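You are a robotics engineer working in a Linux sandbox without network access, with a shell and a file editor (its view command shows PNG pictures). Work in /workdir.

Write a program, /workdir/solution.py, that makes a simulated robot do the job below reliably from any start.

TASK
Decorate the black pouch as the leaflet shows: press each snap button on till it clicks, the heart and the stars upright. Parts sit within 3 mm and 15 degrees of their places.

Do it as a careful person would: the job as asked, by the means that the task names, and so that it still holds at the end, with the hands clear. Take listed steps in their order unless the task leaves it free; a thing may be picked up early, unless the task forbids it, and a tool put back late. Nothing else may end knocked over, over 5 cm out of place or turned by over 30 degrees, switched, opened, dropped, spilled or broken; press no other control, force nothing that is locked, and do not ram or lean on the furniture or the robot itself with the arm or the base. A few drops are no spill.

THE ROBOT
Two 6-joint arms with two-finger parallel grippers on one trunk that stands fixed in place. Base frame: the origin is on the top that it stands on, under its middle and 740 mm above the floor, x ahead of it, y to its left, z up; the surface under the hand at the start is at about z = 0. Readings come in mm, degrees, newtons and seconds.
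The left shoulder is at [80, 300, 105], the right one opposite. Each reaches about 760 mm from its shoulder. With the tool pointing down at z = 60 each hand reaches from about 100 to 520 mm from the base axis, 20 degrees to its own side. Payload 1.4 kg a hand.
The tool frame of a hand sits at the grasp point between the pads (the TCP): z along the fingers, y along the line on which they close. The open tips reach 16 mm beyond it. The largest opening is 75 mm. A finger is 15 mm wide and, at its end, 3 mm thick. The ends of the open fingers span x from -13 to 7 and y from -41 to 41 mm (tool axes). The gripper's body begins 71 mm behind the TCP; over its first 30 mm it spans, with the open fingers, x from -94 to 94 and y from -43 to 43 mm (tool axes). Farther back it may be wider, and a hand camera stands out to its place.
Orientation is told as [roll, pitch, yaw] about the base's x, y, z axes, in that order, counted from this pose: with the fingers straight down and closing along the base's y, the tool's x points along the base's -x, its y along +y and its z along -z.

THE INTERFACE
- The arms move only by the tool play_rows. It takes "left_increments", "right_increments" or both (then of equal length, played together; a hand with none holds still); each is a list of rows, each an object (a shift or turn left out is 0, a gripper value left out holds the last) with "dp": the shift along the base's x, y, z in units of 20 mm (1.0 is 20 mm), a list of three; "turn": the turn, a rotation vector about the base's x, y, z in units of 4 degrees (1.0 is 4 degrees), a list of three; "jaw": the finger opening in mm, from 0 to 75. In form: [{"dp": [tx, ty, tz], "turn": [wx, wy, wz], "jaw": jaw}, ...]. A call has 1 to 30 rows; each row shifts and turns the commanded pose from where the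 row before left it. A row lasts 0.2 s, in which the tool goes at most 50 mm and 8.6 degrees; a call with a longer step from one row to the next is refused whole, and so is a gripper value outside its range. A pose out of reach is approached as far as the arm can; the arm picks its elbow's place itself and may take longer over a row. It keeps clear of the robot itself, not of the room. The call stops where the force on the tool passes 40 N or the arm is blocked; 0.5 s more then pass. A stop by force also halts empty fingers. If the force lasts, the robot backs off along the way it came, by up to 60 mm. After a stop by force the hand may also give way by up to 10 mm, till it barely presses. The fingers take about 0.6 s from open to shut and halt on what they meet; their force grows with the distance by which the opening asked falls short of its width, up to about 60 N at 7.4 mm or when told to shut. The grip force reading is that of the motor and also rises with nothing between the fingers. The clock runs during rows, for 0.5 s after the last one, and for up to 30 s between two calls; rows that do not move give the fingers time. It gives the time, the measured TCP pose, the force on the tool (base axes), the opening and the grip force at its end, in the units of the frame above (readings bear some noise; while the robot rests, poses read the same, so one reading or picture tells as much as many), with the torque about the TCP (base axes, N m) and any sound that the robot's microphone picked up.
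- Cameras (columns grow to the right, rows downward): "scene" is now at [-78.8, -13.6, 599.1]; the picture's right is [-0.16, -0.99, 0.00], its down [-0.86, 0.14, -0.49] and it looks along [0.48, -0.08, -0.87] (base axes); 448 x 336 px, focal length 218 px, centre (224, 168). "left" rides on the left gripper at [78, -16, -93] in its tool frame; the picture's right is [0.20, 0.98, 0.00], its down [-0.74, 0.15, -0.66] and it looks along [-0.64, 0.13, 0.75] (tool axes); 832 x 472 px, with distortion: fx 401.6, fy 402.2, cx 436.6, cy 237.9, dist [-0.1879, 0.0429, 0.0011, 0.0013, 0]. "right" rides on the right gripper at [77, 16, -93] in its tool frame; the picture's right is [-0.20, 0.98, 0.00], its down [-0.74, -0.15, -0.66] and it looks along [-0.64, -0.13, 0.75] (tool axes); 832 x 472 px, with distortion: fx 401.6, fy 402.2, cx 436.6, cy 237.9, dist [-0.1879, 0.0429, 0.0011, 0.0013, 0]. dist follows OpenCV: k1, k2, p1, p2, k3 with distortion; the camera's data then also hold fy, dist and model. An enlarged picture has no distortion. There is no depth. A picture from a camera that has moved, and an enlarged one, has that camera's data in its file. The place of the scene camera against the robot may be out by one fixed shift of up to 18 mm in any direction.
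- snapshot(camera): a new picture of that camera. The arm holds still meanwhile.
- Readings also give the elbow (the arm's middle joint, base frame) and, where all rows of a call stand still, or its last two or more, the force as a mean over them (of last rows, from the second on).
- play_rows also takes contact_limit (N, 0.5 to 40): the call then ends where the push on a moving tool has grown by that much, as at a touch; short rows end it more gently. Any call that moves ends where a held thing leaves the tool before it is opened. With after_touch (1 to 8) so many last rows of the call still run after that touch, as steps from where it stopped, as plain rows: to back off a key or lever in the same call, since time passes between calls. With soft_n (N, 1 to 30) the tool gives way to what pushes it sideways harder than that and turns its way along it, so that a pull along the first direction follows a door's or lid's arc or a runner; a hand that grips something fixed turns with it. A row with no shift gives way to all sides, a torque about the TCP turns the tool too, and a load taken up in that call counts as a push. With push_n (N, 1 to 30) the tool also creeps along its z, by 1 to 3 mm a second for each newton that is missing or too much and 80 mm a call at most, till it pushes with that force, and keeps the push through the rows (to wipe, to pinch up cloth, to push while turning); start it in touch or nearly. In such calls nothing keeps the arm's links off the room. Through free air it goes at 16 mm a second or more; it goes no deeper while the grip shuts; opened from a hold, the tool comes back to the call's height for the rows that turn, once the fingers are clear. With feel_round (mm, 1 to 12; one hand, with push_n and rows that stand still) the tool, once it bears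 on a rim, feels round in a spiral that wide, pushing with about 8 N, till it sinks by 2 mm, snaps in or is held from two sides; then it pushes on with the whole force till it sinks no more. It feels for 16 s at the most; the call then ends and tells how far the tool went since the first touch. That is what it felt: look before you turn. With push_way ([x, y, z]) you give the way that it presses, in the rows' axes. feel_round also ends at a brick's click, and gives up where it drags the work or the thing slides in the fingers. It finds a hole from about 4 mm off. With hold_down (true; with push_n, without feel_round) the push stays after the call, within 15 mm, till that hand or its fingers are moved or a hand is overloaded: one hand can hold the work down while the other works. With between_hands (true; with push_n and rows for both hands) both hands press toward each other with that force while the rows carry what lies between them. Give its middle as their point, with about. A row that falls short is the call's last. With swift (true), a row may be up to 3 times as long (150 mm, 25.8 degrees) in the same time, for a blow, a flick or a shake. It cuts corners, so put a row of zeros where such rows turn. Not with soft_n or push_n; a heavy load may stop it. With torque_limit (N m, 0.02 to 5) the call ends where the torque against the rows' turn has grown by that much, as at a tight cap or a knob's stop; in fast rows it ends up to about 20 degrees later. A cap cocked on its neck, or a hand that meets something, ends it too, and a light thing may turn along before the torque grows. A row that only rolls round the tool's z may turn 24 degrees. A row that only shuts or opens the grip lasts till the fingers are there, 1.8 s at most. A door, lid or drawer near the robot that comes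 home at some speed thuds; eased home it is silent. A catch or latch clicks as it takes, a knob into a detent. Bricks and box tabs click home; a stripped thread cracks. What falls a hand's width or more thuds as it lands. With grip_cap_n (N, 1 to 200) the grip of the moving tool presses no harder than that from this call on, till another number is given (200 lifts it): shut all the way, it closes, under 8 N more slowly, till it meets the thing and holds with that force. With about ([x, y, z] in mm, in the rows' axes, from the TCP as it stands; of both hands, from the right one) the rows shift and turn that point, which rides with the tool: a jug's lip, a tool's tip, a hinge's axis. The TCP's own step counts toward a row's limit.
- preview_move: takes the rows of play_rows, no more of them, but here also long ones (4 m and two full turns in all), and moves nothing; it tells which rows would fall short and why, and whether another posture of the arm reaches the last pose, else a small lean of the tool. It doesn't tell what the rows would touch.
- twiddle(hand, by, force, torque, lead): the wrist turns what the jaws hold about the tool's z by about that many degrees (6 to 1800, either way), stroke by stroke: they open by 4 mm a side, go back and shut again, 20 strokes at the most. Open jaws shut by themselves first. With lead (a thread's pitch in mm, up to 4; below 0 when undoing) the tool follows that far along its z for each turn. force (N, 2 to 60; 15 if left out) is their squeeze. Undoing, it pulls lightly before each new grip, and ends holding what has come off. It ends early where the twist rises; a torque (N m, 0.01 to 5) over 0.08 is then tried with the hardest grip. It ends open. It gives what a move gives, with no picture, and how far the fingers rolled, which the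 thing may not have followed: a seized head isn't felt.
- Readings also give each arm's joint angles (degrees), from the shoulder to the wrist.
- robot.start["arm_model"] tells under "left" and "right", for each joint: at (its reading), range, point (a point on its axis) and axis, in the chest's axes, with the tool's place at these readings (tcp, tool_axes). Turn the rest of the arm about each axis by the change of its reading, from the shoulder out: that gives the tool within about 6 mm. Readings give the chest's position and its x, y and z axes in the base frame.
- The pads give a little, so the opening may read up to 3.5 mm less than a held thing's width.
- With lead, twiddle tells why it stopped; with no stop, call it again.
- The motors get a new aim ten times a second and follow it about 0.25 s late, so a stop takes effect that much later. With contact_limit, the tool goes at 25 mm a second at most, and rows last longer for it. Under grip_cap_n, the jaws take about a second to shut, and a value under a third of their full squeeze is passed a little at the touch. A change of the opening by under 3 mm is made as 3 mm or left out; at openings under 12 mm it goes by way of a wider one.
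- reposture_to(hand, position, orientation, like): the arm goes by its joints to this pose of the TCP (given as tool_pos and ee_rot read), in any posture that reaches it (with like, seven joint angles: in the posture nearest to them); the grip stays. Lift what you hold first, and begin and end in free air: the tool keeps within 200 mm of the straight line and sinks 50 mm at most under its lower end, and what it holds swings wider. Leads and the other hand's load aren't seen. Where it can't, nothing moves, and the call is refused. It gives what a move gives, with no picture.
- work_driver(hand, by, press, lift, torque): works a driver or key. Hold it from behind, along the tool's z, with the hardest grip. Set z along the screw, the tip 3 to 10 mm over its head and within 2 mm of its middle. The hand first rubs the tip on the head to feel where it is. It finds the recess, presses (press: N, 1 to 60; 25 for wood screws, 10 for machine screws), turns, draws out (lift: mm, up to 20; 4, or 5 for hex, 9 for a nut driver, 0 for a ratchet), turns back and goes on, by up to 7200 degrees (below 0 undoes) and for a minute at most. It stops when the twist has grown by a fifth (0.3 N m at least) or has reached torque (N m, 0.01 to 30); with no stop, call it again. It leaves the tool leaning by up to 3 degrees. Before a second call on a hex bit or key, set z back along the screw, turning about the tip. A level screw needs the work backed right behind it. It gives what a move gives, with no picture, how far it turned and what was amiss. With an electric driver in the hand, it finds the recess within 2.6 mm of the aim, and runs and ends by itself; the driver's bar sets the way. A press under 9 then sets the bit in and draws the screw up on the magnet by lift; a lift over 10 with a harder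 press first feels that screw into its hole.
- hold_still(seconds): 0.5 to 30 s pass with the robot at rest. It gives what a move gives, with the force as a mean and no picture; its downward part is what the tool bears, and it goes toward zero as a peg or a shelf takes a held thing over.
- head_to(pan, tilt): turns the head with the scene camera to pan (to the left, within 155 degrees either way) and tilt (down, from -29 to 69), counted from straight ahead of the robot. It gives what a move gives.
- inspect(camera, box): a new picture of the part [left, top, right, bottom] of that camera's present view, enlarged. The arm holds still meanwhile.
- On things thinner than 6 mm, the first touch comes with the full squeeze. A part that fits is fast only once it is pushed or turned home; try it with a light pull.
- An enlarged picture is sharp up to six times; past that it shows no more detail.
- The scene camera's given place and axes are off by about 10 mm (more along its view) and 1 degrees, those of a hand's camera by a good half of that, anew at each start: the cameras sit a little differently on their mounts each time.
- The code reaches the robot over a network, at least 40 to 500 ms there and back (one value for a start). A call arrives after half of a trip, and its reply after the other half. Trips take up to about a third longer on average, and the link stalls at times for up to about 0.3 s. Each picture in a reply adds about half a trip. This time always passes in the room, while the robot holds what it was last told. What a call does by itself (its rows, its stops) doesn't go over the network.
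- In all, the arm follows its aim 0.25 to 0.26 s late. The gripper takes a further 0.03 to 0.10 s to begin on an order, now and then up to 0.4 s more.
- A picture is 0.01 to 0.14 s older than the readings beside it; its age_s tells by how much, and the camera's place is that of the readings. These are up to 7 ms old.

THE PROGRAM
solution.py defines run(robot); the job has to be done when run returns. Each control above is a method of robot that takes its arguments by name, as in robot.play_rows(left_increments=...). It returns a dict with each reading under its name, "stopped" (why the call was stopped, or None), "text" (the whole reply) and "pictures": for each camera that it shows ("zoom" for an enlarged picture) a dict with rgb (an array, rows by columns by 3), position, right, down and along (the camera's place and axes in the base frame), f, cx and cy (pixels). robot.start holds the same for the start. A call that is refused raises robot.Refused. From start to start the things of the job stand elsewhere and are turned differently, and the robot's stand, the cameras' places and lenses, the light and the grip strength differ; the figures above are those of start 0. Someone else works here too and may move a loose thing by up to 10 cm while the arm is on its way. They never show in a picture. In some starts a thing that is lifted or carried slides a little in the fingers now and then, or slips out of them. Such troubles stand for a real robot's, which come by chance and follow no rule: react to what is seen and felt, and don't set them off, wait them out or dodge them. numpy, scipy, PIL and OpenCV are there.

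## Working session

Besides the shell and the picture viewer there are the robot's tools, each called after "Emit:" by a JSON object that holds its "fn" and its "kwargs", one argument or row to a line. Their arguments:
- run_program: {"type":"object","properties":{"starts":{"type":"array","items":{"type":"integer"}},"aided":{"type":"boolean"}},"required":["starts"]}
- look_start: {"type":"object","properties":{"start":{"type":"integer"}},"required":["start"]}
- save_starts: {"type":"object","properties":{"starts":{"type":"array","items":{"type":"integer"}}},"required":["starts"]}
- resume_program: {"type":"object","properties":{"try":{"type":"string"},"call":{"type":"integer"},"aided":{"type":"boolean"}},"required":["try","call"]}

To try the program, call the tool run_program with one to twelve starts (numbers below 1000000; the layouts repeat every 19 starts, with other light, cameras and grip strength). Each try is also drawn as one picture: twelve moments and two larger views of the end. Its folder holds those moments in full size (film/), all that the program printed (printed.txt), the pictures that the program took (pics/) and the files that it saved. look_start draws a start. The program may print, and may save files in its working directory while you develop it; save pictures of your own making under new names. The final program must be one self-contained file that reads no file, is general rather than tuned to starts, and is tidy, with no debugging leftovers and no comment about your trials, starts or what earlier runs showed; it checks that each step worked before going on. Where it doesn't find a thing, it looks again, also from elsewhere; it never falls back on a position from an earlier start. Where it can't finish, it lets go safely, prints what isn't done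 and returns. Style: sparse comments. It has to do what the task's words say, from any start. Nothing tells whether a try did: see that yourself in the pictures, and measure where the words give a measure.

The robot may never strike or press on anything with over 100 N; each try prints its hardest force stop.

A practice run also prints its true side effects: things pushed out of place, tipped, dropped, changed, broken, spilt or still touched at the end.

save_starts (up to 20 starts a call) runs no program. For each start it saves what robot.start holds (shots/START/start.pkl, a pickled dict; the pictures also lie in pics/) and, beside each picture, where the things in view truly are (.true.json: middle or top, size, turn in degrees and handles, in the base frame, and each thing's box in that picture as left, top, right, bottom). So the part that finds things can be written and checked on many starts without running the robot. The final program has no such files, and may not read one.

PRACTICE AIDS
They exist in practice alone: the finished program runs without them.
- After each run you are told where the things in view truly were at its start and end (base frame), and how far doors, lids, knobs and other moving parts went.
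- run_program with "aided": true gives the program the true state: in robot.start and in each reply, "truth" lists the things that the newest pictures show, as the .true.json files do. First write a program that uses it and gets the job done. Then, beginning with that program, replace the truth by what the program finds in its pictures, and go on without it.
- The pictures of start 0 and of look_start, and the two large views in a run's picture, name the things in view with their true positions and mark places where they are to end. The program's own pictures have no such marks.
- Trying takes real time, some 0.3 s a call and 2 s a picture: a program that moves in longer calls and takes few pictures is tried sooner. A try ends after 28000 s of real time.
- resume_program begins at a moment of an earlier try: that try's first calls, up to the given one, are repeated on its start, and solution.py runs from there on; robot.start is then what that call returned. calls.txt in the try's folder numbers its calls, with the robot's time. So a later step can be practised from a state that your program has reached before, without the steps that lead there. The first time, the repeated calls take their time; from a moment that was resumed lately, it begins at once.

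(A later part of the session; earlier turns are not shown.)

```bash
cd /workdir; cat src/g_arm.py src/h_plan.py
```

```text
# ---------------------------------------------------------------- an arm with its camera

TRAVEL = 64.0
BARRED = 100.0


class Setback(Exception):
    """A step didn't go as it should; it may be tried again."""


TROUBLES = (Setback, ValueError, cv2.error)


def stance_of(hand, q):
    """Azimuth and radius of the hand's root, height of the TCP, pitch, sway and roll."""
    *_, root, tool = links(hand, q)
    return np.array([q[0], norm((root - foot(hand))[:2]), tool[2, 3], q[1:4].sum() - 180, q[4], q[5]])


def stance_pose(hand, stance):
    azimuth, radius, height, pitch, sway, roll = stance
    rot = rz(azimuth) @ ry(pitch) @ rx(sway) @ rz(roll) @ DOWN
    place = foot(hand) + rz(azimuth)[:, 0] * radius + rot @ TCP
    return frame(rot, (*place[:2], height))


def detours(a, b):
    """Ways from one stance to another, the plainest first."""
    yield [a, b]
    height = max(a[2], b[2], TRAVEL)
    for radius in (260, 220, 300, 190):
        for ease in (1, 0):
            drawn = [np.array([s[0], radius, height, 0, 0, s[5] * ease]) for s in (a, b)]
            yield [a, (drawn[0] + drawn[1]) / 2, b]
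            yield [a, *drawn, b]
    chance = np.random.default_rng(0)
    for _ in range(200):
        aside = chance.normal(0, [22, 50, 15, 8, 4, 20])
        aside[2] = abs(aside[2])
        yield [a, a + aside, b + aside, b]
        yield [a, (a + b) / 2 + aside, b]


def stances_along(stances):
    for a, b in zip(stances, stances[1:]):
        yield from np.linspace(a, b, 4 + int((np.abs(b - a) / [3, 15, 15, 6, 6, 10]).max()))


def between(a, b, t):
    return frame(turn(t * turn_of(b @ inv(a))) @ a[:3, :3], a[:3, 3] + t * (b[:3, 3] - a[:3, 3]))


def rows_along(poses):
    return [{"dp": ((b[:3, 3] - a[:3, 3]) / 20).tolist(), "turn": (turn_of(b @ inv(a)) / 4).tolist()}
            for a, b in zip(poses, poses[1:])]


def squeeze(room, ample):
    """A cost that grows as some room shrinks from ample to none."""
    return BARRED - room if room < 0 else 10 * max(0.0, 1 - room / ample) ** 2


class Link:
    """The robot and its latest readings."""

    def __init__(self, robot):
        self.robot, self.state = robot, robot.start
        self.snaps = 0

    def call(self, control, **arguments):
        try:
            self.state = getattr(self.robot, control)(**arguments)
        except self.robot.Refused as refusal:
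            raise Setback(f"a move was refused: {refusal}") from None
        self.snaps += "snap" in str(self.state.get("heard"))
        return self.state

    def picture(self, camera, box=None):
        if box is None:
            return View(self.robot.snapshot(camera=camera)["pictures"][camera])
        return View(self.robot.inspect(camera=camera, box=[int(v) for v in box])["pictures"]["zoom"])


class Arm:
    """Poses are true ones unless named read; the errors of the readings are learnt from what the camera sees."""

    def __init__(self, link, room, hand):
        self.link, self.room, self.hand = link, room, hand
        self.errors = np.zeros(8)
        self.sights = []
        self.lens = View(link.robot.start["pictures"][hand])
        self.eye = self.eye_read = inv(self.read()) @ self.lens.pose
        self.balance = np.ones(3)
        self.home = self.neighbour = None
        self.margin = 5.0
        self.held = self.width = None

    def reading(self, name):
        return self.link.state[f"{self.hand}_{name}"]

    def gap(self):
        return self.reading("finger_gap")

    def read(self):
        rot = Rotation.from_euler("xyz", self.reading("ee_rot"), degrees=True).as_matrix()
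        return frame(rot @ DOWN, self.reading("tool_pos"))

    def true(self, q, errors=None):
        errors = self.errors if errors is None else errors
        return shifted(tool_at(self.hand, q + errors[:6]), (*errors[6:], 0))

    def joints(self, pose):
        """What the joints read when the tool is truly at a pose."""
        q = joints_for(self.hand, shifted(pose, (*-self.errors[6:], 0)))
        return None if q is None else q - self.errors[:6]

    def joints_now(self):
        azimuth, shoulder, _, elbow, wrist, sway, roll = self.reading("joint angles")
        q, side = joints_for(self.hand, self.read()), SIDE[self.hand]
        return np.array([-side * azimuth, shoulder, elbow, wrist, side * (sway - 90), side * roll]) if q is None else q

    def pose(self):
        return self.true(self.joints_now())

    def camera(self):
        return self.pose() @ self.eye

    def learn(self, thing, key, flat=False, place=None):
        """Note a thing's pose in the camera's frame: its origin is at the table's height, and it lies
        where it lay at other sights with that key, near the place where the scene camera saw it."""
        self.sights = self.sights[:4] + self.sights[4:][-30:] + [(self.joints_now(), self.eye @ thing, key, flat, place)]

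        def misses(errors):
            out, last = [], {}
            for q, held, key, flat, place in self.sights:
                pose = self.true(q, errors) @ held
                before, last[key] = last.get(key, pose), pose
                out += [pose[2, 3] * (1 if flat else 0.6), *(pose - before)[:2, 3]]
                if flat:
                    out += [*(pose[:2, 2] * 130), (pose[:3, 0] @ before[:3, 1]) * 130]
                if place is not None:
                    out += [*(pose[:2, 3] - place[:2]) * 0.25]
            return np.array(out)

        self.errors = settle(misses, self.errors, [1.5, 2, 2, 2, 2, 2, 12, 12], 1.2, 4)

    # ---- where it can go

    def strain(self, pose, gap=40.0):
        """How ill a pose suits the arm; BARRED or more if it can't or mustn't go there."""
        q = self.joints(pose)
        if q is None:
            return 3 * BARRED
        low, high = JOINT_RANGE[self.hand].T
        cost = squeeze(np.minimum(q - low, high - q).min() - 2, 6) + squeeze(q[2] - 30, 35) + squeeze(q[1] + 42, 8)
        if cost >= BARRED:
            return cost
        centres, radii = bulk(self.hand, q + self.errors[:6], gap)
        centres[:, :2] += self.errors[6:]
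        under = 28.0 * (self.room.at(self.room.open, centres) < radii)
        beside = norm(centres[:, None] - self.neighbour[0]) - self.neighbour[1]
        return (cost + squeeze(self_clearance(self.hand, q) - self.margin, 20) + squeeze(self.room.clearance(centres, radii) - 4, 30)
                + squeeze((centres[:, 2] - radii - under)[:-4].min() - 3, 20) + squeeze((beside.min(1) - radii).min() - 25, 40))

    def stance(self, pose):
        q = self.joints(pose)
        if q is None:
            raise Setback("a pose is out of reach")
        return stance_of(self.hand, q + self.errors[:6])

    def standing(self, stance):
        return shifted(stance_pose(self.hand, stance), (*self.errors[6:], 0))

    def raised(self, pose, height=TRAVEL):
        """A pose at least that high over the given one, drawn in or leant where the arm needs it."""
        if pose[2, 3] >= height:
            return pose
        out = unit((pose[:3, 3] - foot(self.hand)) * [1, 1, 0])
        choices = [(abs(inward) / 15 + abs(lean) / 4, frame(turn(lean * np.cross(out, UP)) @ pose[:3, :3], (*(pose[:2, 3] - inward * out[:2]), height)))
                   for inward in (0, 15, 30, -15) for lean in (0, 6, 12, -6)]
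        if self.strain(choices[0][1]) < 3:
            return choices[0][1]
        return min(choices, key=lambda choice: choice[0] + self.strain(choice[1]))[1]

    def route(self, goal):
        """The stances by which the hand gets to a goal, and the worst strain on the way beyond that of its ends."""
        ends = max(self.strain(self.pose(), self.gap()), self.strain(goal, self.gap()))
        best = np.inf, None
        for count, stances in enumerate(detours(self.stance(self.pose()), self.stance(goal))):
            worst = 0.0
            for stance in stances_along(stances):
                worst = max(worst, self.strain(self.standing(stance), self.gap()))
                if worst >= best[0] - 1:
                    break
            else:
                best = worst, stances
            if best[0] < ends + 3 or (count > 15 and best[0] < BARRED / 4):
                break
        return best[1], best[0] if best[0] > ends + 3 else 0.0

    # ---- moving

    def play(self, rows, **options):
        for k in range(0, len(rows), 30):
            reply = self.link.call("play_rows", **{f"{self.hand}_increments": rows[k:k + 30]}, **options)
            if reply["stopped"]:
                raise Setback(f"the {self.hand} arm stopped: {reply['stopped']}")
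            if "out of reach" in reply["text"]:
                self.margin = min(self.margin + 4, 17)
                raise Setback(f"the {self.hand} arm fell short of a pose")

    def aims(self, path, step):
        """Read poses along path(t), t from 0 to 1, about step mm apart, easing in and out."""
        marks = [path(t) for t in np.linspace(0, 1, 13)]
        size = max(max(norm(b[:3, 3] - a[:3, 3]) / step, norm(turn_of(b @ inv(a))) / 7) for a, b in zip(marks, marks[1:]))
        count = max(1, int(np.ceil(12 * size)))
        weights = np.r_[0.4, np.ones(count), 0.4] if count > 2 else np.ones(count)
        joints = [self.joints(path(t)) for t in np.cumsum(weights) / weights.sum()]
        if any(q is None for q in joints):
            raise Setback("a pose is out of reach")
        return [tool_at(self.hand, q) for q in joints]

    def glide(self, goal, step=12.0):
        start = self.pose()
        self.play(rows_along([self.read()] + self.aims(lambda t: between(start, goal, t), step)) + [{}])

    def rise(self):
        if self.pose()[2, 3] < TRAVEL - 6:
            self.glide(self.raised(self.pose()))

    def travel(self, goal, jaw=None):
        """Go over everything on the table to a goal, or to the travelling height above it."""
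        self.rise()
        stances, worst = self.route(self.raised(goal))
        if worst >= BARRED:
            raise Setback(f"there is no clear way for the {self.hand} arm")
        poses = [self.read()]
        for a, b in zip(stances, stances[1:]):
            poses += self.aims(lambda t: self.standing(a + t * (b - a)), 32.0)
        rows = rows_along(poses) + [{}]
        if jaw is not None:
            rows[0]["jaw"] = float(jaw)
        self.play(rows)

    def reach(self, goal, near=0.8):
        for _ in range(5):
            self.glide(goal)
            if norm((goal - self.pose())[:3, 3]) < near:
                return

    def creep(self, base, height, near, tries=12):
        """Come down to a height over a pose, each joint from the same side every time, so that its slack is
        the same; near is for the tool's x, since trim can see to its y."""
        goal = shifted(base, height * UP)
        low, high, q = self.joints(base), self.joints(shifted(base, 8 * UP)), self.joints(goal)
        if low is None or high is None or q is None:
            raise Setback("a pose is out of reach")
        back = np.sign(high - low) * np.clip(np.abs(high - low), 0.9, 3.0)
        back[[0, 4, 5]] = 0.7, -1.2, 1.5
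        for k in range(tries):
            start, now = self.pose(), self.joints_now()
            aim = now + (q - now) * (0.7 if k > 1 else 1)
            lead = self.aims(lambda t: between(start, self.true(aim + back), t), 12.0)
            self.play(rows_along([self.read()] + lead + [tool_at(self.hand, aim + t * back) for t in (1, 0.5, 0.15, 0)]) + [{}])
            miss = np.abs((inv(self.pose()) @ goal)[:3, 3])
            if (miss < np.array([near * (1 + k / 8), 1.5, 1.2 + near])).all():
                return

    def trim(self, sideways, near=0.12):
        """Shift the fingers along their closing line by the roll alone, which has little slack."""
        goal = self.joints_now()[5] + np.degrees(-sideways / TCP[0])
        for _ in range(5):
            q = self.joints_now()
            if abs(goal - q[5]) < np.degrees(near / TCP[0]):
                return
            self.play(rows_along([tool_at(self.hand, q), tool_at(self.hand, np.r_[q[:5], goal])]))

    def jaw(self, opening):
        self.play([{"jaw": float(opening)}, {}])

    def push(self, force, rows):
        self.play([{}] * rows, push_n=force, push_way=[0, 0, -1])

    def back_off(self):
        """Go straight back from what lies between the fingers."""
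        goal = self.pose() @ frame(None, (0, 0, -20))
        self.glide(min(goal, shifted(self.pose(), 20 * UP), key=lambda pose: self.strain(pose, self.gap()) >= BARRED))

    def let_go(self):
        self.jaw(max(self.width, self.gap()) + 7)
        self.held = self.width = None
        self.back_off()

    # ---- seeing

    def look(self):
        return self.link.picture(self.hand)

    def zoom(self, point, half):
        """An enlarged picture round a point in the camera's frame, half mm high to each side."""
        lens = self.lens
        size = np.array([lens.size[0] / lens.size[1], 1]) * max(half * lens.f[0] / point[2], lens.size[1] / 12)
        size *= min(1, (lens.size[1] - 2) / 2 / size[1])
        middle = np.clip(lens.project(point), size, lens.size - size)
        return self.link.picture(self.hand, np.r_[middle - size, middle + size])


# ---------------------------------------------------------------- choosing how to hold a button and where to take it

PAD = np.array([1.0, 0.0, 11.5])
SPINS = range(0, 360, 18)
OPENING = 13.0


def holds(kind):
    """Where the pads may meet a button: turn of their line, the point between them, the width there."""
    if kind == "heart":
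        return [(spin, np.array([0, 5.5, 7.5]), 27.2) for spin in (90, 270)]
    if kind == "star":
        return [(spin + way, rz(spin) @ [0, 4.4, 7.5], 27.0) for spin in range(0, 360, 72) for way in (90, 270)]
    return [(spin, np.array([0, 0, 7.5]), 20.0) for spin in SPINS]


def fingertips(gap):
    return np.concatenate([finger(FINGER_END[:4], gap, side) for side in (-1, 1)])


def lean_of(pose):
    return angle(pose[:3, 2], UP)


def grasps(kind, button, floor):
    """The ways to take a button as it lies: (price, the tool in the button's frame, width, a name for like ways)."""
    upright = lean_of(button) < 35
    for spin, middle, width in holds(kind):
        for tilt in range(-27, 28, 9) if upright else range(-180, 180, 8):
            rot = rz(spin) @ ry(tilt) @ DOWN
            axes = button[:3, :3] @ rot
            slant, skew = angle(axes[:, 2], -UP), abs(angle(axes[:, 1], UP) - 90)
            if slant > 43 or skew > 24:
                continue
            grasp = frame(rot, middle - rot @ PAD)
            tips = apply(grasp, fingertips(width + OPENING))
            back = max(0.0, (floor + 3.0 - apply(button, tips)[:, 2].min()) / -axes[2, 2])
            if upright:
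                back = max(back, (3.4 - tips[:, 2].min()) / -rot[2, 2])
            price = 0.25 * back ** 2 + (skew / 7) ** 2 + (min(abs(tilt), 30) / 14) ** 2 + (slant / 25) ** 2
            yield price, grasp @ frame(None, (0, 0, -back)), width, (spin % (SHAPES[kind].period or 1), tilt, round(back))


def seats(step):
    """The button's poses on the pouch that will do, with the stud's end on top of the socket, and their prices."""
    kind = STEPS[step][0]
    spins = {"heart": (0, -5, 5), "star": range(0, 360, 72)}.get(kind, SPINS)
    return [(3.0 * (kind == "heart" and spin != 0), frame(rz(spin), SOCKETS[step])) for spin in spins]


def crowding(tool, gap, things):
    """A cost for fingers that come near things, given as place and radius."""
    tips = apply(tool, np.r_[fingertips(gap), [(-11, s * (gap / 2 + 4), 6) for s in (-1, 1)]])
    room = min((norm((tips - place)[:, :2]).min() - radius for place, radius in things), default=99)
    return squeeze(max(room, 0), 7) + 5 * max(0, min(-room, 4))


def best_seat(arm, step, held, width, pouch, seated):
    """The cost and the seat that suit an arm best, with a button held at that pose in the tool's frame."""
    others = [(apply(pouch, SOCKETS[k]), 10 if SHAPES[STEPS[k][0]] is ROUND else 14) for k in seated]
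    marks = apply(pouch, np.delete(SOCKETS, step, 0))
    best = 3 * BARRED, None
    for price, seat in seats(step):
        tool = pouch @ seat @ inv(held)
        cost = price + arm.strain(tool, width)
        if cost < min(best[0], BARRED):
            hover = shifted(tool, 20 * UP)
            shown = arm.lens.shows(arm.lens.project(apply(inv(hover @ arm.eye), marks)), 30).sum()
            cost += (arm.strain(hover, width) + crowding(tool, width + 7, others) + 0.4 * (9 - shown)
                     + (arm.joints(tool)[5] / 70) ** 2)
            best = min(best, (cost, seat), key=lambda choice: choice[0])
    return best


def resting(kind, rot, place):
    """A button's pose with its middle over a place and its lowest point on the table."""
    shape = SHAPES[kind]
    return frame(rot, (*(place - rot @ shape.middle)[:2], -(shape.hull @ rot[2]).min()))
```

```bash
cd /workdir; sed -n 1,330p src/i_job.py
```

```text
# ---------------------------------------------------------------- the job

Lead = namedtuple("Lead", "likeness kind place from_scene")


class Job:
    def __init__(self, robot):
        self.link, self.room = Link(robot), Room()
        self.arms = [Arm(self.link, self.room, hand) for hand in SIDE]
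        self.lens = View(robot.start["pictures"]["scene"])
        self.balance = mat_balance(self.lens, self.lens.pose, grid((110, 0), (60, 200), 8, 0).reshape(-1, 3))
        self.ready = []
        self.active = None
        self.pouch, self.pouch_key = None, 0
        self.seated, self.doubts = {}, []
        self.leads = []
        self.relays, self.tried = 0, []
        self.note_arms()

    # ---- the two arms

    def note_arms(self):
        for arm, other in zip(self.arms, self.arms[::-1]):
            arm.neighbour = skeleton(other.hand, other.joints_now() if other.home is None else other.joints(other.standing(other.home)))

    def choose_home(self, arm, azimuths):
        """A place out of the way, as early in the list as the wall allows."""
        for azimuth in azimuths:
            stance = np.array([azimuth * SIDE[arm.hand], 230 if abs(azimuth) > 40 else 200, 125, 0, 0, 0])
            goal = arm.standing(stance)
            if arm.strain(goal) < 8 and arm.route(goal)[1] < 8:
                return stance
        return np.array([arm.joints_now()[0], 200, 130, 0, 0, 0])

    def use(self, arm):
        """Make way for an arm, or with None for the scene camera."""
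        if self.active not in (None, arm):
            self.active.travel(self.active.standing(self.active.home))
        self.active = arm
        if arm and arm not in self.ready:
            self.find_fingers(arm)
            self.ready.append(arm)
            if self.pouch is not None and self.visit_pouch(arm, [self.pouch[:3, 3]]):
                self.circle_pouch(arm)

    def find_fingers(self, arm):
        """Find where the camera truly sits on the hand, and its colour cast, over bare mat."""
        choices = []
        for azimuth in range(-75, 76, 15):
            for radius in (240, 290, 340):
                pose = arm.standing([azimuth, radius, 85, 0, 0, 0])
                bare = min(self.room.at(self.room.open, apply(pose, (-50, y, 0))) for y in (-55, 0, 55))
                choices.append((arm.strain(pose, 75) + (60 - min(bare, 60)) + abs(azimuth) / 50, pose))
        best = 0.0, None
        for _, pose in sorted(choices, key=lambda choice: choice[0])[:12:2]:
            arm.travel(pose, jaw=75)
            tool = inv(arm.eye_read)
            view = arm.zoom(apply(tool, (0, 0, 8)), 34)
            tool, share = fit_fingers(view, tool, arm.gap())
            note('fingers', h=arm.hand, tool=tool, share=share)
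            if share > best[0]:
                best = share, tool
                arm.balance = mat_balance(view, arm.camera(), apply(frame(pose[:3, :3], pose[:3, 3] * [1, 1, 0]), grid((-40, 0), (40, 40), 4, 0)).reshape(-1, 3))
            if share > 0.93:
                break
        if best[0] < 0.6:
            raise Setback(f"the {arm.hand} camera doesn't show the fingertips clearly")
        arm.eye = inv(best[1])

    # ---- looking from the head

    def scene(self, pan, tilt, zoom=1.0):
        self.link.call("head_to", pan=pan, tilt=tilt)
        middle = self.lens.size / 2
        view = self.link.picture("scene", None if zoom == 1 else np.r_[middle - middle / zoom, middle + middle / zoom])
        self.room.add(view, self.balance, robot_mask(view, {arm.hand: arm.joints_now() for arm in self.arms}))
        note('scene', J={arm.hand: arm.joints_now() for arm in self.arms}, zoom=zoom)
        return view

    def begin(self):
        """Map the table, park the arms and find the pouch."""
        for arm in self.arms:
            arm.home, self.active = None, arm
            arm.travel(arm.standing([np.clip(arm.joints_now()[0], -20, 20), 200, 130, 0, 0, 0]))
            self.note_arms()
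        for tilt, pans in ((52, (25, -25)), (52, (0, 60, -60)), (38, (0, 45, -45))):
            for pan in pans:
                self.scene(pan, tilt)
            if self.room.find_bounds():
                break
        for arm in self.arms:
            self.active = arm
            arm.home = self.choose_home(arm, (130, 110, 90, 70, 50, 20, 0, -15) if self.room.wall else ())
            arm.travel(arm.standing(arm.home))
            self.note_arms()
        self.active = None
        self.survey()
        for place in self.room.dark_places():
            arm = self.nearest_arm(place)
            self.use(arm)
            if self.visit_pouch(arm, [place]):
                return self.circle_pouch(arm)
        raise Setback("the pouch isn't to be seen")

    def survey(self):
        self.use(None)
        self.leads = [lead for lead in self.leads if not lead.from_scene]
        for pan, tilt in ((55, 46), (0, 62), (-55, 46)):
            view = self.scene(pan, tilt, 2.0)
            self.add_leads(view, view.pose, self.balance, True)
        self.room.find_bounds()

    def add_leads(self, view, camera, balance, from_scene):
        for kind, place, likeness, mat in spot_buttons(view, camera, balance):
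            on_pouch = self.pouch is not None and beyond_pouch(self.pouch, place) < 15
            likeness *= 0.15 + 0.85 * max(mat, 0.5 * on_pouch)
            higher = on_plane(frame(None, camera[:3, 3]), place - camera[:3, 3], SOCKET_TOP + 7)
            if likeness > 0.1 and self.room.open_table(place) and not self.is_seated(kind, higher, 16):
                self.leads.append(Lead(likeness, kind, place, from_scene))

    def is_seated(self, kind, place, radius):
        """Whether what is seen at a place may be a button that is on the pouch already."""
        return any(norm((apply(self.pouch, SOCKETS[step]) - place)[:2]) < radius * (1.5 if STEPS[step][0] == kind else 1)
                   for step in self.seated)

    # ---- the pouch

    def look_from(self, arm, place, height, rolls=(0, 35, -35, 70, -70, 105, -105), backs=(12,)):
        """The cost and the best pose for looking at a place."""
        azimuth = heading(place - foot(arm.hand))
        best = 3 * BARRED, None
        for back in backs:
            for roll in rolls:
                for tilt in (0, -12, -24, 12, 24):
                    rot = rz(azimuth + roll) @ ry(tilt) @ DOWN
                    pose = frame(rot, place * [1, 1, 0] + rz(azimuth + roll)[:, 0] * (back + 0.9 * height * np.tan(np.radians(tilt))) + height * UP)
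                    cost = arm.strain(pose, 75) + abs(roll) / 60 + abs(tilt) / 10 + abs(back - backs[0]) / 15
                    best = min(best, (cost, pose), key=lambda choice: choice[0])
            if best[0] < 6:
                break
        return best

    def find_pouch(self, arm, view, seated, middle):
        """The camera's pose in the pouch's frame and the sockets' shares, or None."""
        camera = arm.camera()
        fits = [search_pouch(view, camera, arm.balance, middle, 210, seated)]
        if self.pouch is not None:
            fits.append(fit_pouch(view, inv(self.pouch) @ camera, seated))
        quality, pose, shares = fit_pouch(view, max(fits, key=lambda fit: fit[0])[1], seated)
        note('pouch', h=arm.hand, q=quality, pose=pose, seated=dict(seated), cam=camera, shares=shares)
        return (pose, shares) if quality > 3.8 else None

    def see_pouch(self, arm, middle=None):
        """Measure the pouch from where the hand is; gives the picture, or None."""
        view = arm.look()
        middle = self.pouch[:2, 3] if middle is None else middle
        found = self.find_pouch(arm, view, self.seated, middle)
        if found is None:
            return None
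        seen = arm.camera() @ inv(found[0])
        first = not any(flat for *_, flat, _ in arm.sights)
        if not first and (norm((seen - self.pouch)[:2, 3]) > 14 or abs(turn_of(seen @ inv(self.pouch))[2]) > 5):
            self.pouch_key += 1
        tie = middle if first and norm(seen[:2, 3] - middle) < 45 else None
        arm.learn(inv(found[0]), ("pouch", self.pouch_key), True, tie)
        self.pouch = arm.camera() @ inv(found[0])
        return view

    def visit_pouch(self, arm, places):
        """Go and look for the pouch at some places."""
        for place in places:
            for rolls in ((0, 35, -35, 70, -70, 105, -105), (60, -60, 90, -90)):
                cost, pose = self.look_from(arm, place, 90, rolls, (0, -50, -100, -150, -200))
                if cost < BARRED:
                    arm.travel(pose, jaw=None if arm.width else 75)
                    if self.see_pouch(arm, place[:2]):
                        return True
        return False

    def circle_pouch(self, arm):
        """See the pouch from both sides, which shows an arm its errors."""
        for rolls in ((45, 25, 65), (-45, -25, -65)):
            cost, pose = self.look_from(arm, self.pouch[:3, 3], 70, rolls, (0, -50, -100))
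            if cost < 20:
                arm.travel(pose)
                self.see_pouch(arm)

    def regain_pouch(self, arm):
        if not self.visit_pouch(arm, [self.pouch[:3, 3]]):
            self.survey()
            self.use(arm)
            if not self.visit_pouch(arm, self.room.dark_places()):
                raise Setback("the pouch isn't to be seen")

    # ---- finding a button

    def nearest_arm(self, place):
        choices = [(self.look_from(arm, place, TRAVEL, backs=(12, -30, -80))[0] + norm((place - foot(arm.hand))[:2]) / 100
                    + 2 * (arm is not self.active), arm) for arm in self.arms]
        return min(choices, key=lambda choice: choice[0])[1]

    def floor_at(self, place):
        return 14.0 * (beyond_pouch(self.pouch, place) < 0)

    def measure(self, arm, kind, place):
        """The pose of a button of that kind near a place that the hand's camera sees, or None."""
        camera = arm.camera()
        view = arm.zoom(apply(inv(camera), place), 26)
        hues, image = hue_map(view, arm.balance), chroma_map(view, kind)
        scale = view.f[0] / apply(inv(camera), place)[2]
        masks = []
        for strict in (False, True)[:1 + (kind == "star")]:
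            labels, largest = patches(colour_map(hues, kind, strict), 2.5 * scale)
            masks += [labels == k for k in largest[:2] if 30 < (labels == k).sum() / scale ** 2 < 900]
        best = 0.0, None
        for tipped in (False, True):
            for mask in masks:
                pose, quality = measure_button(view, image, mask, SHAPES[kind], camera, self.floor_at(place), tipped)
                if abs(wrap(np.median(wrap(hues[0][mask] - COLOURS[kind][0])))) < 0.65 * COLOURS[kind][1]:
                    best = max(best, (quality - 0.03 * tipped, pose), key=lambda fit: fit[0])
            if best[0] > 0.84:
                break
        note('measure', h=arm.hand, kind=kind, q=best[0], pose=best[1], cam=camera, balance=arm.balance, place=place)
        return camera @ best[1] if best[0] > 0.68 else None

    def examine(self, arm, kind, place, from_scene=False):
        """Go and look for a loose button near a place. Gives its pose, or None."""
        self.use(arm)
        for _ in range(2):
            cost, pose = self.look_from(arm, place, TRAVEL, backs=(12, -30, -80))
            if cost >= BARRED:
                return None
            arm.travel(pose, jaw=75)
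            view, camera = arm.look(), arm.camera()
            before = len(self.leads)
            self.add_leads(view, camera, arm.balance, False)
            near = [lead for lead in self.leads[before:] if lead.kind == kind and norm((lead.place - place)[:2]) < 70]
            if not near:
                return None
            spot = max(near, key=lambda lead: lead.likeness - norm((lead.place - place)[:2]) / 100).place
            button = self.measure(arm, kind, spot)
            if button is not None:
                if self.is_seated(kind, button[:3, 3], 9):
                    return None
                local = inv(camera) @ button
                if lean_of(button) < 25 and abs(button[2, 3]) < 7:
                    arm.learn(local, object(), False, place if from_scene and norm((spot - place)[:2]) < 40 else None)
                return arm.camera() @ local
            if norm((spot - place)[:2]) < 22:
                return None
            place, from_scene = spot, False
        return None

    def leads_for(self, kind):
        """The places where a button may be, the likeliest first."""
        taken = [max((lead for lead in self.leads if lead.kind == other), key=lambda lead: lead.likeness, default=None)
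                 for other in COLOURS if other not in (kind, "star")]

        def worth(lead):
            claimed = any(other and 0.5 < other.likeness and norm(other.place - lead.place) < 14 for other in taken)
            return (lead.likeness + 0.3 * lead.from_scene) * (0.4 if claimed else 1)

        return sorted((lead for lead in self.leads if lead.kind == kind), key=worth, reverse=True)

    def expect(self, kind, place):
        self.leads.append(Lead(4.0, kind, np.r_[place[:2], 10.0], False))

    def forget(self, kind, place, radius):
        self.leads = [lead for lead in self.leads if kind not in (None, lead.kind) or norm((lead.place - place)[:2]) > radius]

    def sweep(self):
        """Look over the table with the hands' cameras, a picture at each turn."""
        for arm in sorted(self.arms, key=lambda arm: arm is not self.active):
            for azimuth, radius, roll in ((75, 215, 0), (25, 215, 0), (-25, 215, 0), (-70, 215, 0), (40, 230, 100), (40, 230, -100), (-40, 230, -100), (110, 215, 0)):
                pose = arm.standing([azimuth * SIDE[arm.hand], radius, 135, 0, 0, roll * SIDE[arm.hand]])
                if arm.strain(pose, 75) < 20 and arm.route(pose)[1] < 20:
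                    self.use(arm)
                    arm.travel(pose, jaw=0)
                    self.add_leads(arm.look(), arm.camera(), arm.balance, False)
                    yield

    def searches(self):
        """Look further and further; at each turn, the least likeness that is worth a closer look."""
        yield 0.3
        self.survey()
        yield 0.3
        for _ in self.sweep():
            yield 0.3
        yield 0.0

    def locate(self, kind):
        """Find a loose button. Gives the arm that is over it and its pose."""
        for least in self.searches():
            for _ in range(6):
                leads = [lead for lead in self.leads_for(kind) if lead.likeness > least]
                if not leads:
                    break
                arm = self.nearest_arm(leads[0].place)
                try:
                    button = self.examine(arm, kind, leads[0].place, leads[0].from_scene)
                finally:
                    self.forget(kind, leads[0].place, 30)
                if button is not None:
                    self.forget(kind, button[:3, 3], 30)
                    self.expect(kind, apply(button, SHAPES[kind].middle))
                    return arm, button
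        raise Setback(f"no loose {kind} button is to be seen")

    # ---- taking it

    def choose_grasp(self, step, button):
        """The arm, the tool's pose in the button's frame and the width that suit the whole step best."""
        kind = STEPS[step][0]
        place = apply(button, SHAPES[kind].middle)
        things = [(lead.place, 13) for lead in self.leads if lead.likeness > 0.5 and 24 < norm((lead.place - place)[:2]) < 70]
        things += [(apply(self.pouch, SOCKETS[k]), 13) for k in self.seated]
        floor = apply(button, SHAPES[kind].hull)[:, 2].min()
        floor = floor if floor > 6 else max(floor, 0) / 2
        best, onward = (3 * BARRED,), {}
        for arm in self.arms:
            for price, grasp, width, name in grasps(kind, button, floor):
                tool = button @ grasp
                cost = price + arm.strain(tool, width + OPENING) + 1.5 * (arm is not self.active)
                if cost >= min(best[0], BARRED):
                    continue
                cost += arm.strain(tool @ frame(None, (0, 0, -22)), width + OPENING) + crowding(tool, width + OPENING, things)
                cost += (arm.joints(tool)[5] / 80) ** 2 + 6 * sum(norm(turn_of(tool @ inv(old))) < 25 for old in self.tried)
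                if floor < 6:
```

```bash
cd /workdir; sed -n 330,650p src/i_job.py
```

```text
                if floor < 6:
                    cost += squeeze(self.room.at(self.room.wide_open, apply(tool, fingertips(width + OPENING))).min(), 14)
                if (arm, name) not in onward:
                    lean = angle(grasp[:3, 2], -UP)
                    direct = best_seat(arm, step, inv(grasp), width, self.pouch, self.seated)[0] if lean < 30 else BARRED
                    onward[arm, name] = min(direct, self.relay_price() + 0.6 * max(0, lean - 30))
                if cost < BARRED:
                    best = min(best, (cost + onward[arm, name], arm, grasp, width), key=lambda choice: choice[0])
        if len(best) == 1:
            raise Setback(f"no hand can get at the {kind} button")
        note('grasp', kind=kind, cost=best[0], h=best[1].hand, grasp=best[2], button=button)
        return best[1:]

    def relay_price(self):
        return 22.0 + 15 * self.relays

    def refit(self, arm, kind, held, spread, search):
        """Measure a button anew, from its pose in the tool's frame; None if it isn't there."""
        tool = inv(arm.eye)
        view = arm.zoom(apply(tool @ held, SHAPES[kind].middle), 19 + search)
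        image, fits = chroma_map(view, kind), []
        for wider in (1, 2):
            pose, share = fit_button(view, image, SHAPES[kind], tool @ held, np.array(spread) * wider, (tool, arm.gap()),
                                     (2.5,) * wider + (2, 1.5, 1, 0.6, 0.5), search * wider)
            pose, share = fit_button(view, image, SHAPES[kind], pose, spread, (tool, arm.gap()), (1, 0.6, 0.5), 0.4)
            fits.append((share, pose))
            if share > 0.82:
                break
        share, pose = max(fits, key=lambda fit: fit[0])
        note('fit', h=arm.hand, kind=kind, pose=pose, prior=tool @ held, q=share, fingers=(tool, arm.gap()), cam=arm.camera(), spread=spread, search=search)
        return arm.eye @ pose if share > 0.62 else None

    def check_hold(self, arm, kind):
        """Measure how the held button sits in the fingers now."""
        arm.held = self.refit(arm, kind, arm.held, (3, 3, 3, 8, 8, 8), 4)
        if arm.held is None:
            raise Setback(f"the {kind} button has slipped")

    def take(self, arm, kind, button, grasp, width):
        self.tried.append(button @ grasp)
        arm.travel(button @ grasp @ frame(None, (0, 0, -22)), jaw=width + OPENING)
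        for back, search in ((19, 7), (0, 3), (0, 3), (0, 3)):
            if back == 0:
                arm.glide(button @ grasp @ frame(None, (0, 0, -2.5)))
            arm.reach(button @ grasp @ frame(None, (0, 0, -back)), 2.0 if back else 0.9)
            held = self.refit(arm, kind, inv(arm.pose()) @ button, (4, 4, 4, 1.5, 1.5, 4), search)
            if held is None:
                raise Setback(f"the {kind} button isn't where it was")
            button = arm.pose() @ held
            miss = (held @ grasp)[:3, 3]
            if (np.abs(miss) < (2.0, 2.5, 1.4)).all():
                break
        else:
            raise Setback(f"the fingers don't get round the {kind} button")
        arm.trim(miss[1])
        held, arm.width = inv(arm.pose()) @ button, width
        arm.jaw(0)
        note('shut', miss=miss, gap=arm.gap(), held=held)
        if not width - 4.5 < arm.gap() < width + 2.5:
            arm.let_go()
            raise Setback(f"the fingers didn't shut on the {kind} button")
        self.forget(kind, button[:3, 3], 50)
        self.forget(None, button[:3, 3], 18)
        arm.held = held
        arm.glide(shifted(arm.pose(), 14 * UP))
        self.check_hold(arm, kind)

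    def fetch(self, step):
        """Find a step's button and pick it up. Gives the arm that holds it."""
        kind = STEPS[step][0]
        arm, button = self.locate(kind)
        for _ in range(3):
            taker, grasp, width = self.choose_grasp(step, button)
            if taker is arm:
                self.take(arm, kind, button, grasp, width)
                return arm
            arm, button = taker, self.examine(taker, kind, apply(button, SHAPES[kind].middle))
            if button is None:
                break
        raise Setback(f"the {kind} button isn't where it was")

    # ---- putting it down

    def bare_spots(self, arm):
        """Places on the mat near an arm that have room round them."""
        room = self.room
        return [spot for spot in room.cells[::7, ::7].reshape(-1, 3) if room.at(room.open, spot) > 40
                and norm(spot - foot(arm.hand)) < 520 and room.at(room.table, spot) and room.open_table(spot)
                and all(norm((lead.place - spot)[:2]) > 50 for lead in self.leads if lead.likeness > 0.5)
                and beyond_pouch(self.pouch, spot) > 40]

    def put_away(self, arm, kind):
        """Put down what the fingers hold, however it sits in them."""
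        choices = []
        for spot in self.bare_spots(arm):
            pose = frame(rz(heading(spot - foot(arm.hand))) @ DOWN, spot + (TIP + 5) * UP)
            choices.append((arm.strain(pose) + norm(spot - arm.pose()[:3, 3]) / 100 - min(self.room.at(self.room.open, spot), 80) / 20, pose))
        cost, pose = min(choices, key=lambda choice: choice[0], default=(BARRED, None))
        if cost > BARRED / 2:
            raise Setback(f"there is no room to put the {kind} button down")
        arm.travel(pose)
        arm.reach(pose, 2.0)
        self.expect(kind, pose[:3, 3])
        arm.let_go()

    def set_down(self, arm, step):
        """Put the held button on the bare mat, as upright as may be, where it is handier."""
        kind, held, width = STEPS[step][0], arm.held, arm.width
        lean = angle(held[:3, 2], -UP)
        spots = self.bare_spots(arm)
        finishers = []
        for other in self.arms:
            for price, grasp, wide, name in grasps(kind, resting(kind, rx(-HEART_LEAN * (kind == "heart")), np.zeros(3)), 0):
                if name[1] in (-18, 0, 18) and all(name != f[4] or other is not f[1] for f in finishers):
                    finishers.append((price + best_seat(other, step, inv(grasp), wide, self.pouch, self.seated)[0], other, grasp, wide, name))
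        _, other, grasp, wide, _ = min(finishers, key=lambda finisher: finisher[0])
        spots.sort(key=lambda spot: max(abs(norm(spot - foot(a.hand)) - 300) for a in (arm, other)) - 0.7 * min(self.room.at(self.room.open, spot), 110))
        period = SHAPES[kind].period or 18
        best = (3 * BARRED,)
        for spot in spots[:14]:
            after = [other.strain(tool, wide + OPENING) + abs(other.joints(tool)[5]) / 50 if other.joints(tool) is not None else BARRED
                     for tool in (resting(kind, rz(spin), spot) @ grasp for spin in SPINS)]
            for slant in {min(lean, most) for most in (25, 33, 41)}:
                for spin in SPINS:
                    rot = rz(spin) @ DOWN @ align(turn(unit(np.cross(-UP, held[:3, 2])) * slant) @ -UP, -UP)
                    button = resting(kind, rot @ held[:3, :3], spot)
                    tool = button @ inv(held)
                    cost = arm.strain(tool, width + 7) + 0.5 * (lean - slant)
                    if cost < min(best[0], BARRED):
                        turned = round(heading(button[:3, 0]) / 18)
                        cost += arm.strain(arm.raised(tool), width) + abs(arm.joints(tool)[5]) / 80 - 0.05 * min(self.room.at(self.room.open, spot), 90)
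                        cost += min(after[(turned + k) % len(SPINS)] for k in range(0, len(SPINS), period // 18)) / (1 if lean < 60 else 20)
                        best = min(best, (cost, button), key=lambda choice: choice[0])
        self.relays += 1
        if best[0] >= 2 * BARRED:
            return self.put_away(arm, kind)
        tool, spot = best[1] @ inv(held), apply(best[1], SHAPES[kind].middle)
        note('relay', kind=kind, h=arm.hand, button=best[1], cost=best[0], lean=lean)
        arm.travel(tool)
        self.check_hold(arm, kind)
        tool = resting(kind, (tool @ arm.held)[:3, :3], spot) @ inv(arm.held)
        arm.glide(shifted(tool, 5 * UP))
        arm.reach(shifted(tool, -0.5 * UP), 1.2)
        self.expect(kind, spot)
        arm.let_go()

    # ---- pressing it on

    def seat_for(self, arm, step):
        """The best seat for the held button, or None if it had better be taken anew."""
        low = apply(inv(arm.held), fingertips(arm.gap()))[:, 2].min()
        if angle(arm.held[:3, 2], -UP) > 36 or low < 0:
            return None
        cost, seat = best_seat(arm, step, arm.held, arm.width, self.pouch, self.seated)
        return seat if cost < min(self.relay_price() + 5, BARRED) else None

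    def hover(self, arm, step, seat):
        """Bring the held button over its socket and measure both. Gives the seat, or None as seat_for does."""
        for _ in range(5):
            if seat is None:
                seat = self.seat_for(arm, step)
                if seat is None:
                    return None
                arm.travel(self.pouch @ seat @ inv(arm.held))
            base = self.pouch @ seat @ inv(arm.held)
            arm.creep(base, 19, 1.5, 3)
            if not self.see_pouch(arm):
                self.regain_pouch(arm)
                seat = None
                continue
            self.check_hold(arm, STEPS[step][0])
            goal = self.pouch @ seat @ inv(arm.held)
            off, turned = norm((goal - base)[:3, 3]), norm(turn_of(goal @ inv(base)))
            if off > 25 or turned > 12 or arm.strain(goal, arm.gap()) >= BARRED or self.seat_for(arm, step) is None:
                seat = None
            elif off < 8 and turned < 6:
                return seat
        raise Setback(f"the {STEPS[step][0]} button doesn't come to rest over its socket")

    def push_in(self, arm, step, base, spin, forces):
        """Lower the stud on to the socket and push till it snaps; the hand ends unloaded."""
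        snaps = self.link.snaps
        try:
            arm.creep(base, 2.5, 0.4)
            arm.trim((inv(arm.pose()) @ shifted(base, 2.5 * UP))[1, 3])
            note('aimed', miss=inv(base) @ arm.pose())
            for force in forces:
                if self.link.snaps == snaps:
                    arm.push(force, 8)
                    note('push', force=force, text=self.link.state['text'], z=(arm.pose() - base)[2, 3], F=arm.reading('wrist_force'))
            arm.push(1, 10)
        finally:
            self.pouch_key += 1
            if self.link.snaps > snaps:
                self.seated[step] = spin

    def press(self, arm, step):
        """Press the held button on. False if it has to be taken anew."""
        seat, deeper = None, 0.0
        for attempt, aside in enumerate(((0, 0), (0, 0), (0, 0), (0, 1.5), (0, -1.5))):
            seat = self.hover(arm, step, seat)
            if seat is None:
                return False
            sight = unit((arm.held - arm.eye)[:3, 3])
            stud = shifted(arm.held, deeper * sight + (*aside, 0))
            note('attempt', deeper=deeper)
            self.push_in(arm, step, self.pouch @ seat @ inv(stud), heading(seat[:3, 0]), (14, 24 if attempt < 2 else 30))
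            if step in self.seated:
                note('snapped', step=step, held=arm.held, eye=arm.eye, spin=self.seated[step])
                return True
            # The stud rests on the socket's top, which tells how far from the camera it truly is.
            found = self.find_pouch(arm, arm.look(), self.seated, self.pouch[:2, 3])
            held = self.refit(arm, STEPS[step][0], arm.held, (3, 3, 3, 8, 8, 8), 4)
            if found and held is not None:
                tool, arm.held = found[0] @ inv(arm.eye), held
                deeper = np.clip((SOCKET_TOP - (tool @ held)[2, 3]) / (tool[:3, :3] @ sight)[2], -6, 6)
                note('touch', stud=inv(seat) @ tool @ shifted(held, deeper * sight), deeper=deeper)
            arm.glide(shifted(arm.pose(), 12 * UP))
        return False

    def confirm(self, arm, step):
        """See that a button that snapped has stayed on, in its place and upright."""
        kind, view = STEPS[step][0], self.see_pouch(arm)
        seat = self.pouch @ seated_pose(step, self.seated[step])
        button = self.refit(arm, kind, inv(arm.pose()) @ seat, (1.5, 1.5, 1.5, 2, 2, 8), 3) if view else None
        note('confirm', step=step, kind=kind, seat=seat, button=None if button is None else arm.pose() @ button, cam=inv(self.pouch) @ arm.camera())
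        if button is not None:
            off = inv(seat) @ arm.pose() @ button
            self.seated[step] += heading(off[:3, 0]) * (SHAPES[kind] is not ROUND)
            if norm(off[:2, 3]) < 3 and abs(wrap(self.seated[step], SHAPES[kind].period or 1)) < 15:
                return
        elif view:
            others = {other: spin for other, spin in self.seated.items() if other != step}
            found = self.find_pouch(arm, view, others, self.pouch[:2, 3])
            if found and found[1][step] > 0.75:
                self.seated = others
                self.expect(kind, seat[:3, 3])
                raise Setback(f"the {kind} button didn't stay on")
        self.doubts.append(step)

    # ---- the whole

    def holder(self):
        return next((arm for arm in self.arms if arm.width), None)

    def do_step(self, step):
        while step not in self.seated:
            if self.relays > 7:
                raise Setback(f"the {STEPS[step][0]} button doesn't go on")
            arm = self.holder() or self.fetch(step)
            self.use(arm)
            if arm.held is None:
                self.put_away(arm, STEPS[step][0])
            elif not self.press(arm, step):
                self.set_down(arm, step)
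        if self.holder():
            self.holder().let_go()
        self.confirm(self.active, step)

    def recover(self, step):
        """Get the working hand clear after a setback, and see whether it still holds its button."""
        arm = self.active
        if arm is None:
            return
        if arm.width and step in self.seated:
            arm.push(1, 10)
            return arm.let_go()
        if arm.width:
            arm.jaw(0)
            if arm.gap() < 5:
                self.expect(STEPS[step][0], arm.pose()[:3, 3])
                arm.held = arm.width = None
        if arm.pose()[2, 3] < 45:
            arm.back_off()
        arm.rise()

    def insist(self, action, step):
        """Do something, trying again after setbacks."""
        for _ in range(12):
            try:
                return action()
            except TROUBLES as trouble:
                reason = trouble
                note('setback', text=traceback.format_exc() if not isinstance(trouble, Setback) else str(trouble), step=step)
            with suppress(*TROUBLES):
                self.recover(step)
        raise Setback(reason)

    def decorate(self):
        self.insist(self.begin, 0)
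        for step in range(len(STEPS)):
            self.relays, self.tried = 0, []
            self.insist(lambda: self.do_step(step), step)

    def finish(self):
        """Leave nothing in the hands, park them and say what isn't done."""
        left = [step for step in range(len(STEPS)) if step not in self.seated]
        step = left[0] if left else len(STEPS) - 1
        with suppress(Setback):
            self.insist(lambda: self.holder() and self.put_away(self.holder(), STEPS[step][0]), step)
        if all(arm.home is not None for arm in self.arms):
            with suppress(Setback):
                self.insist(lambda: self.use(None), step)
        for step in left:
            print(f"Not done: the {STEPS[step][0]} button is not on.")
        for step in self.doubts:
            print(f"The {STEPS[step][0]} button snapped in, but no picture confirmed its place and turn.")
        if not left:
            print("All ten buttons snapped in.")


def run(robot):
    job = Job(robot)
    try:
        job.decorate()
    except Setback as setback:
        print(f"Stopped: {setback}.")
    job.finish()
```

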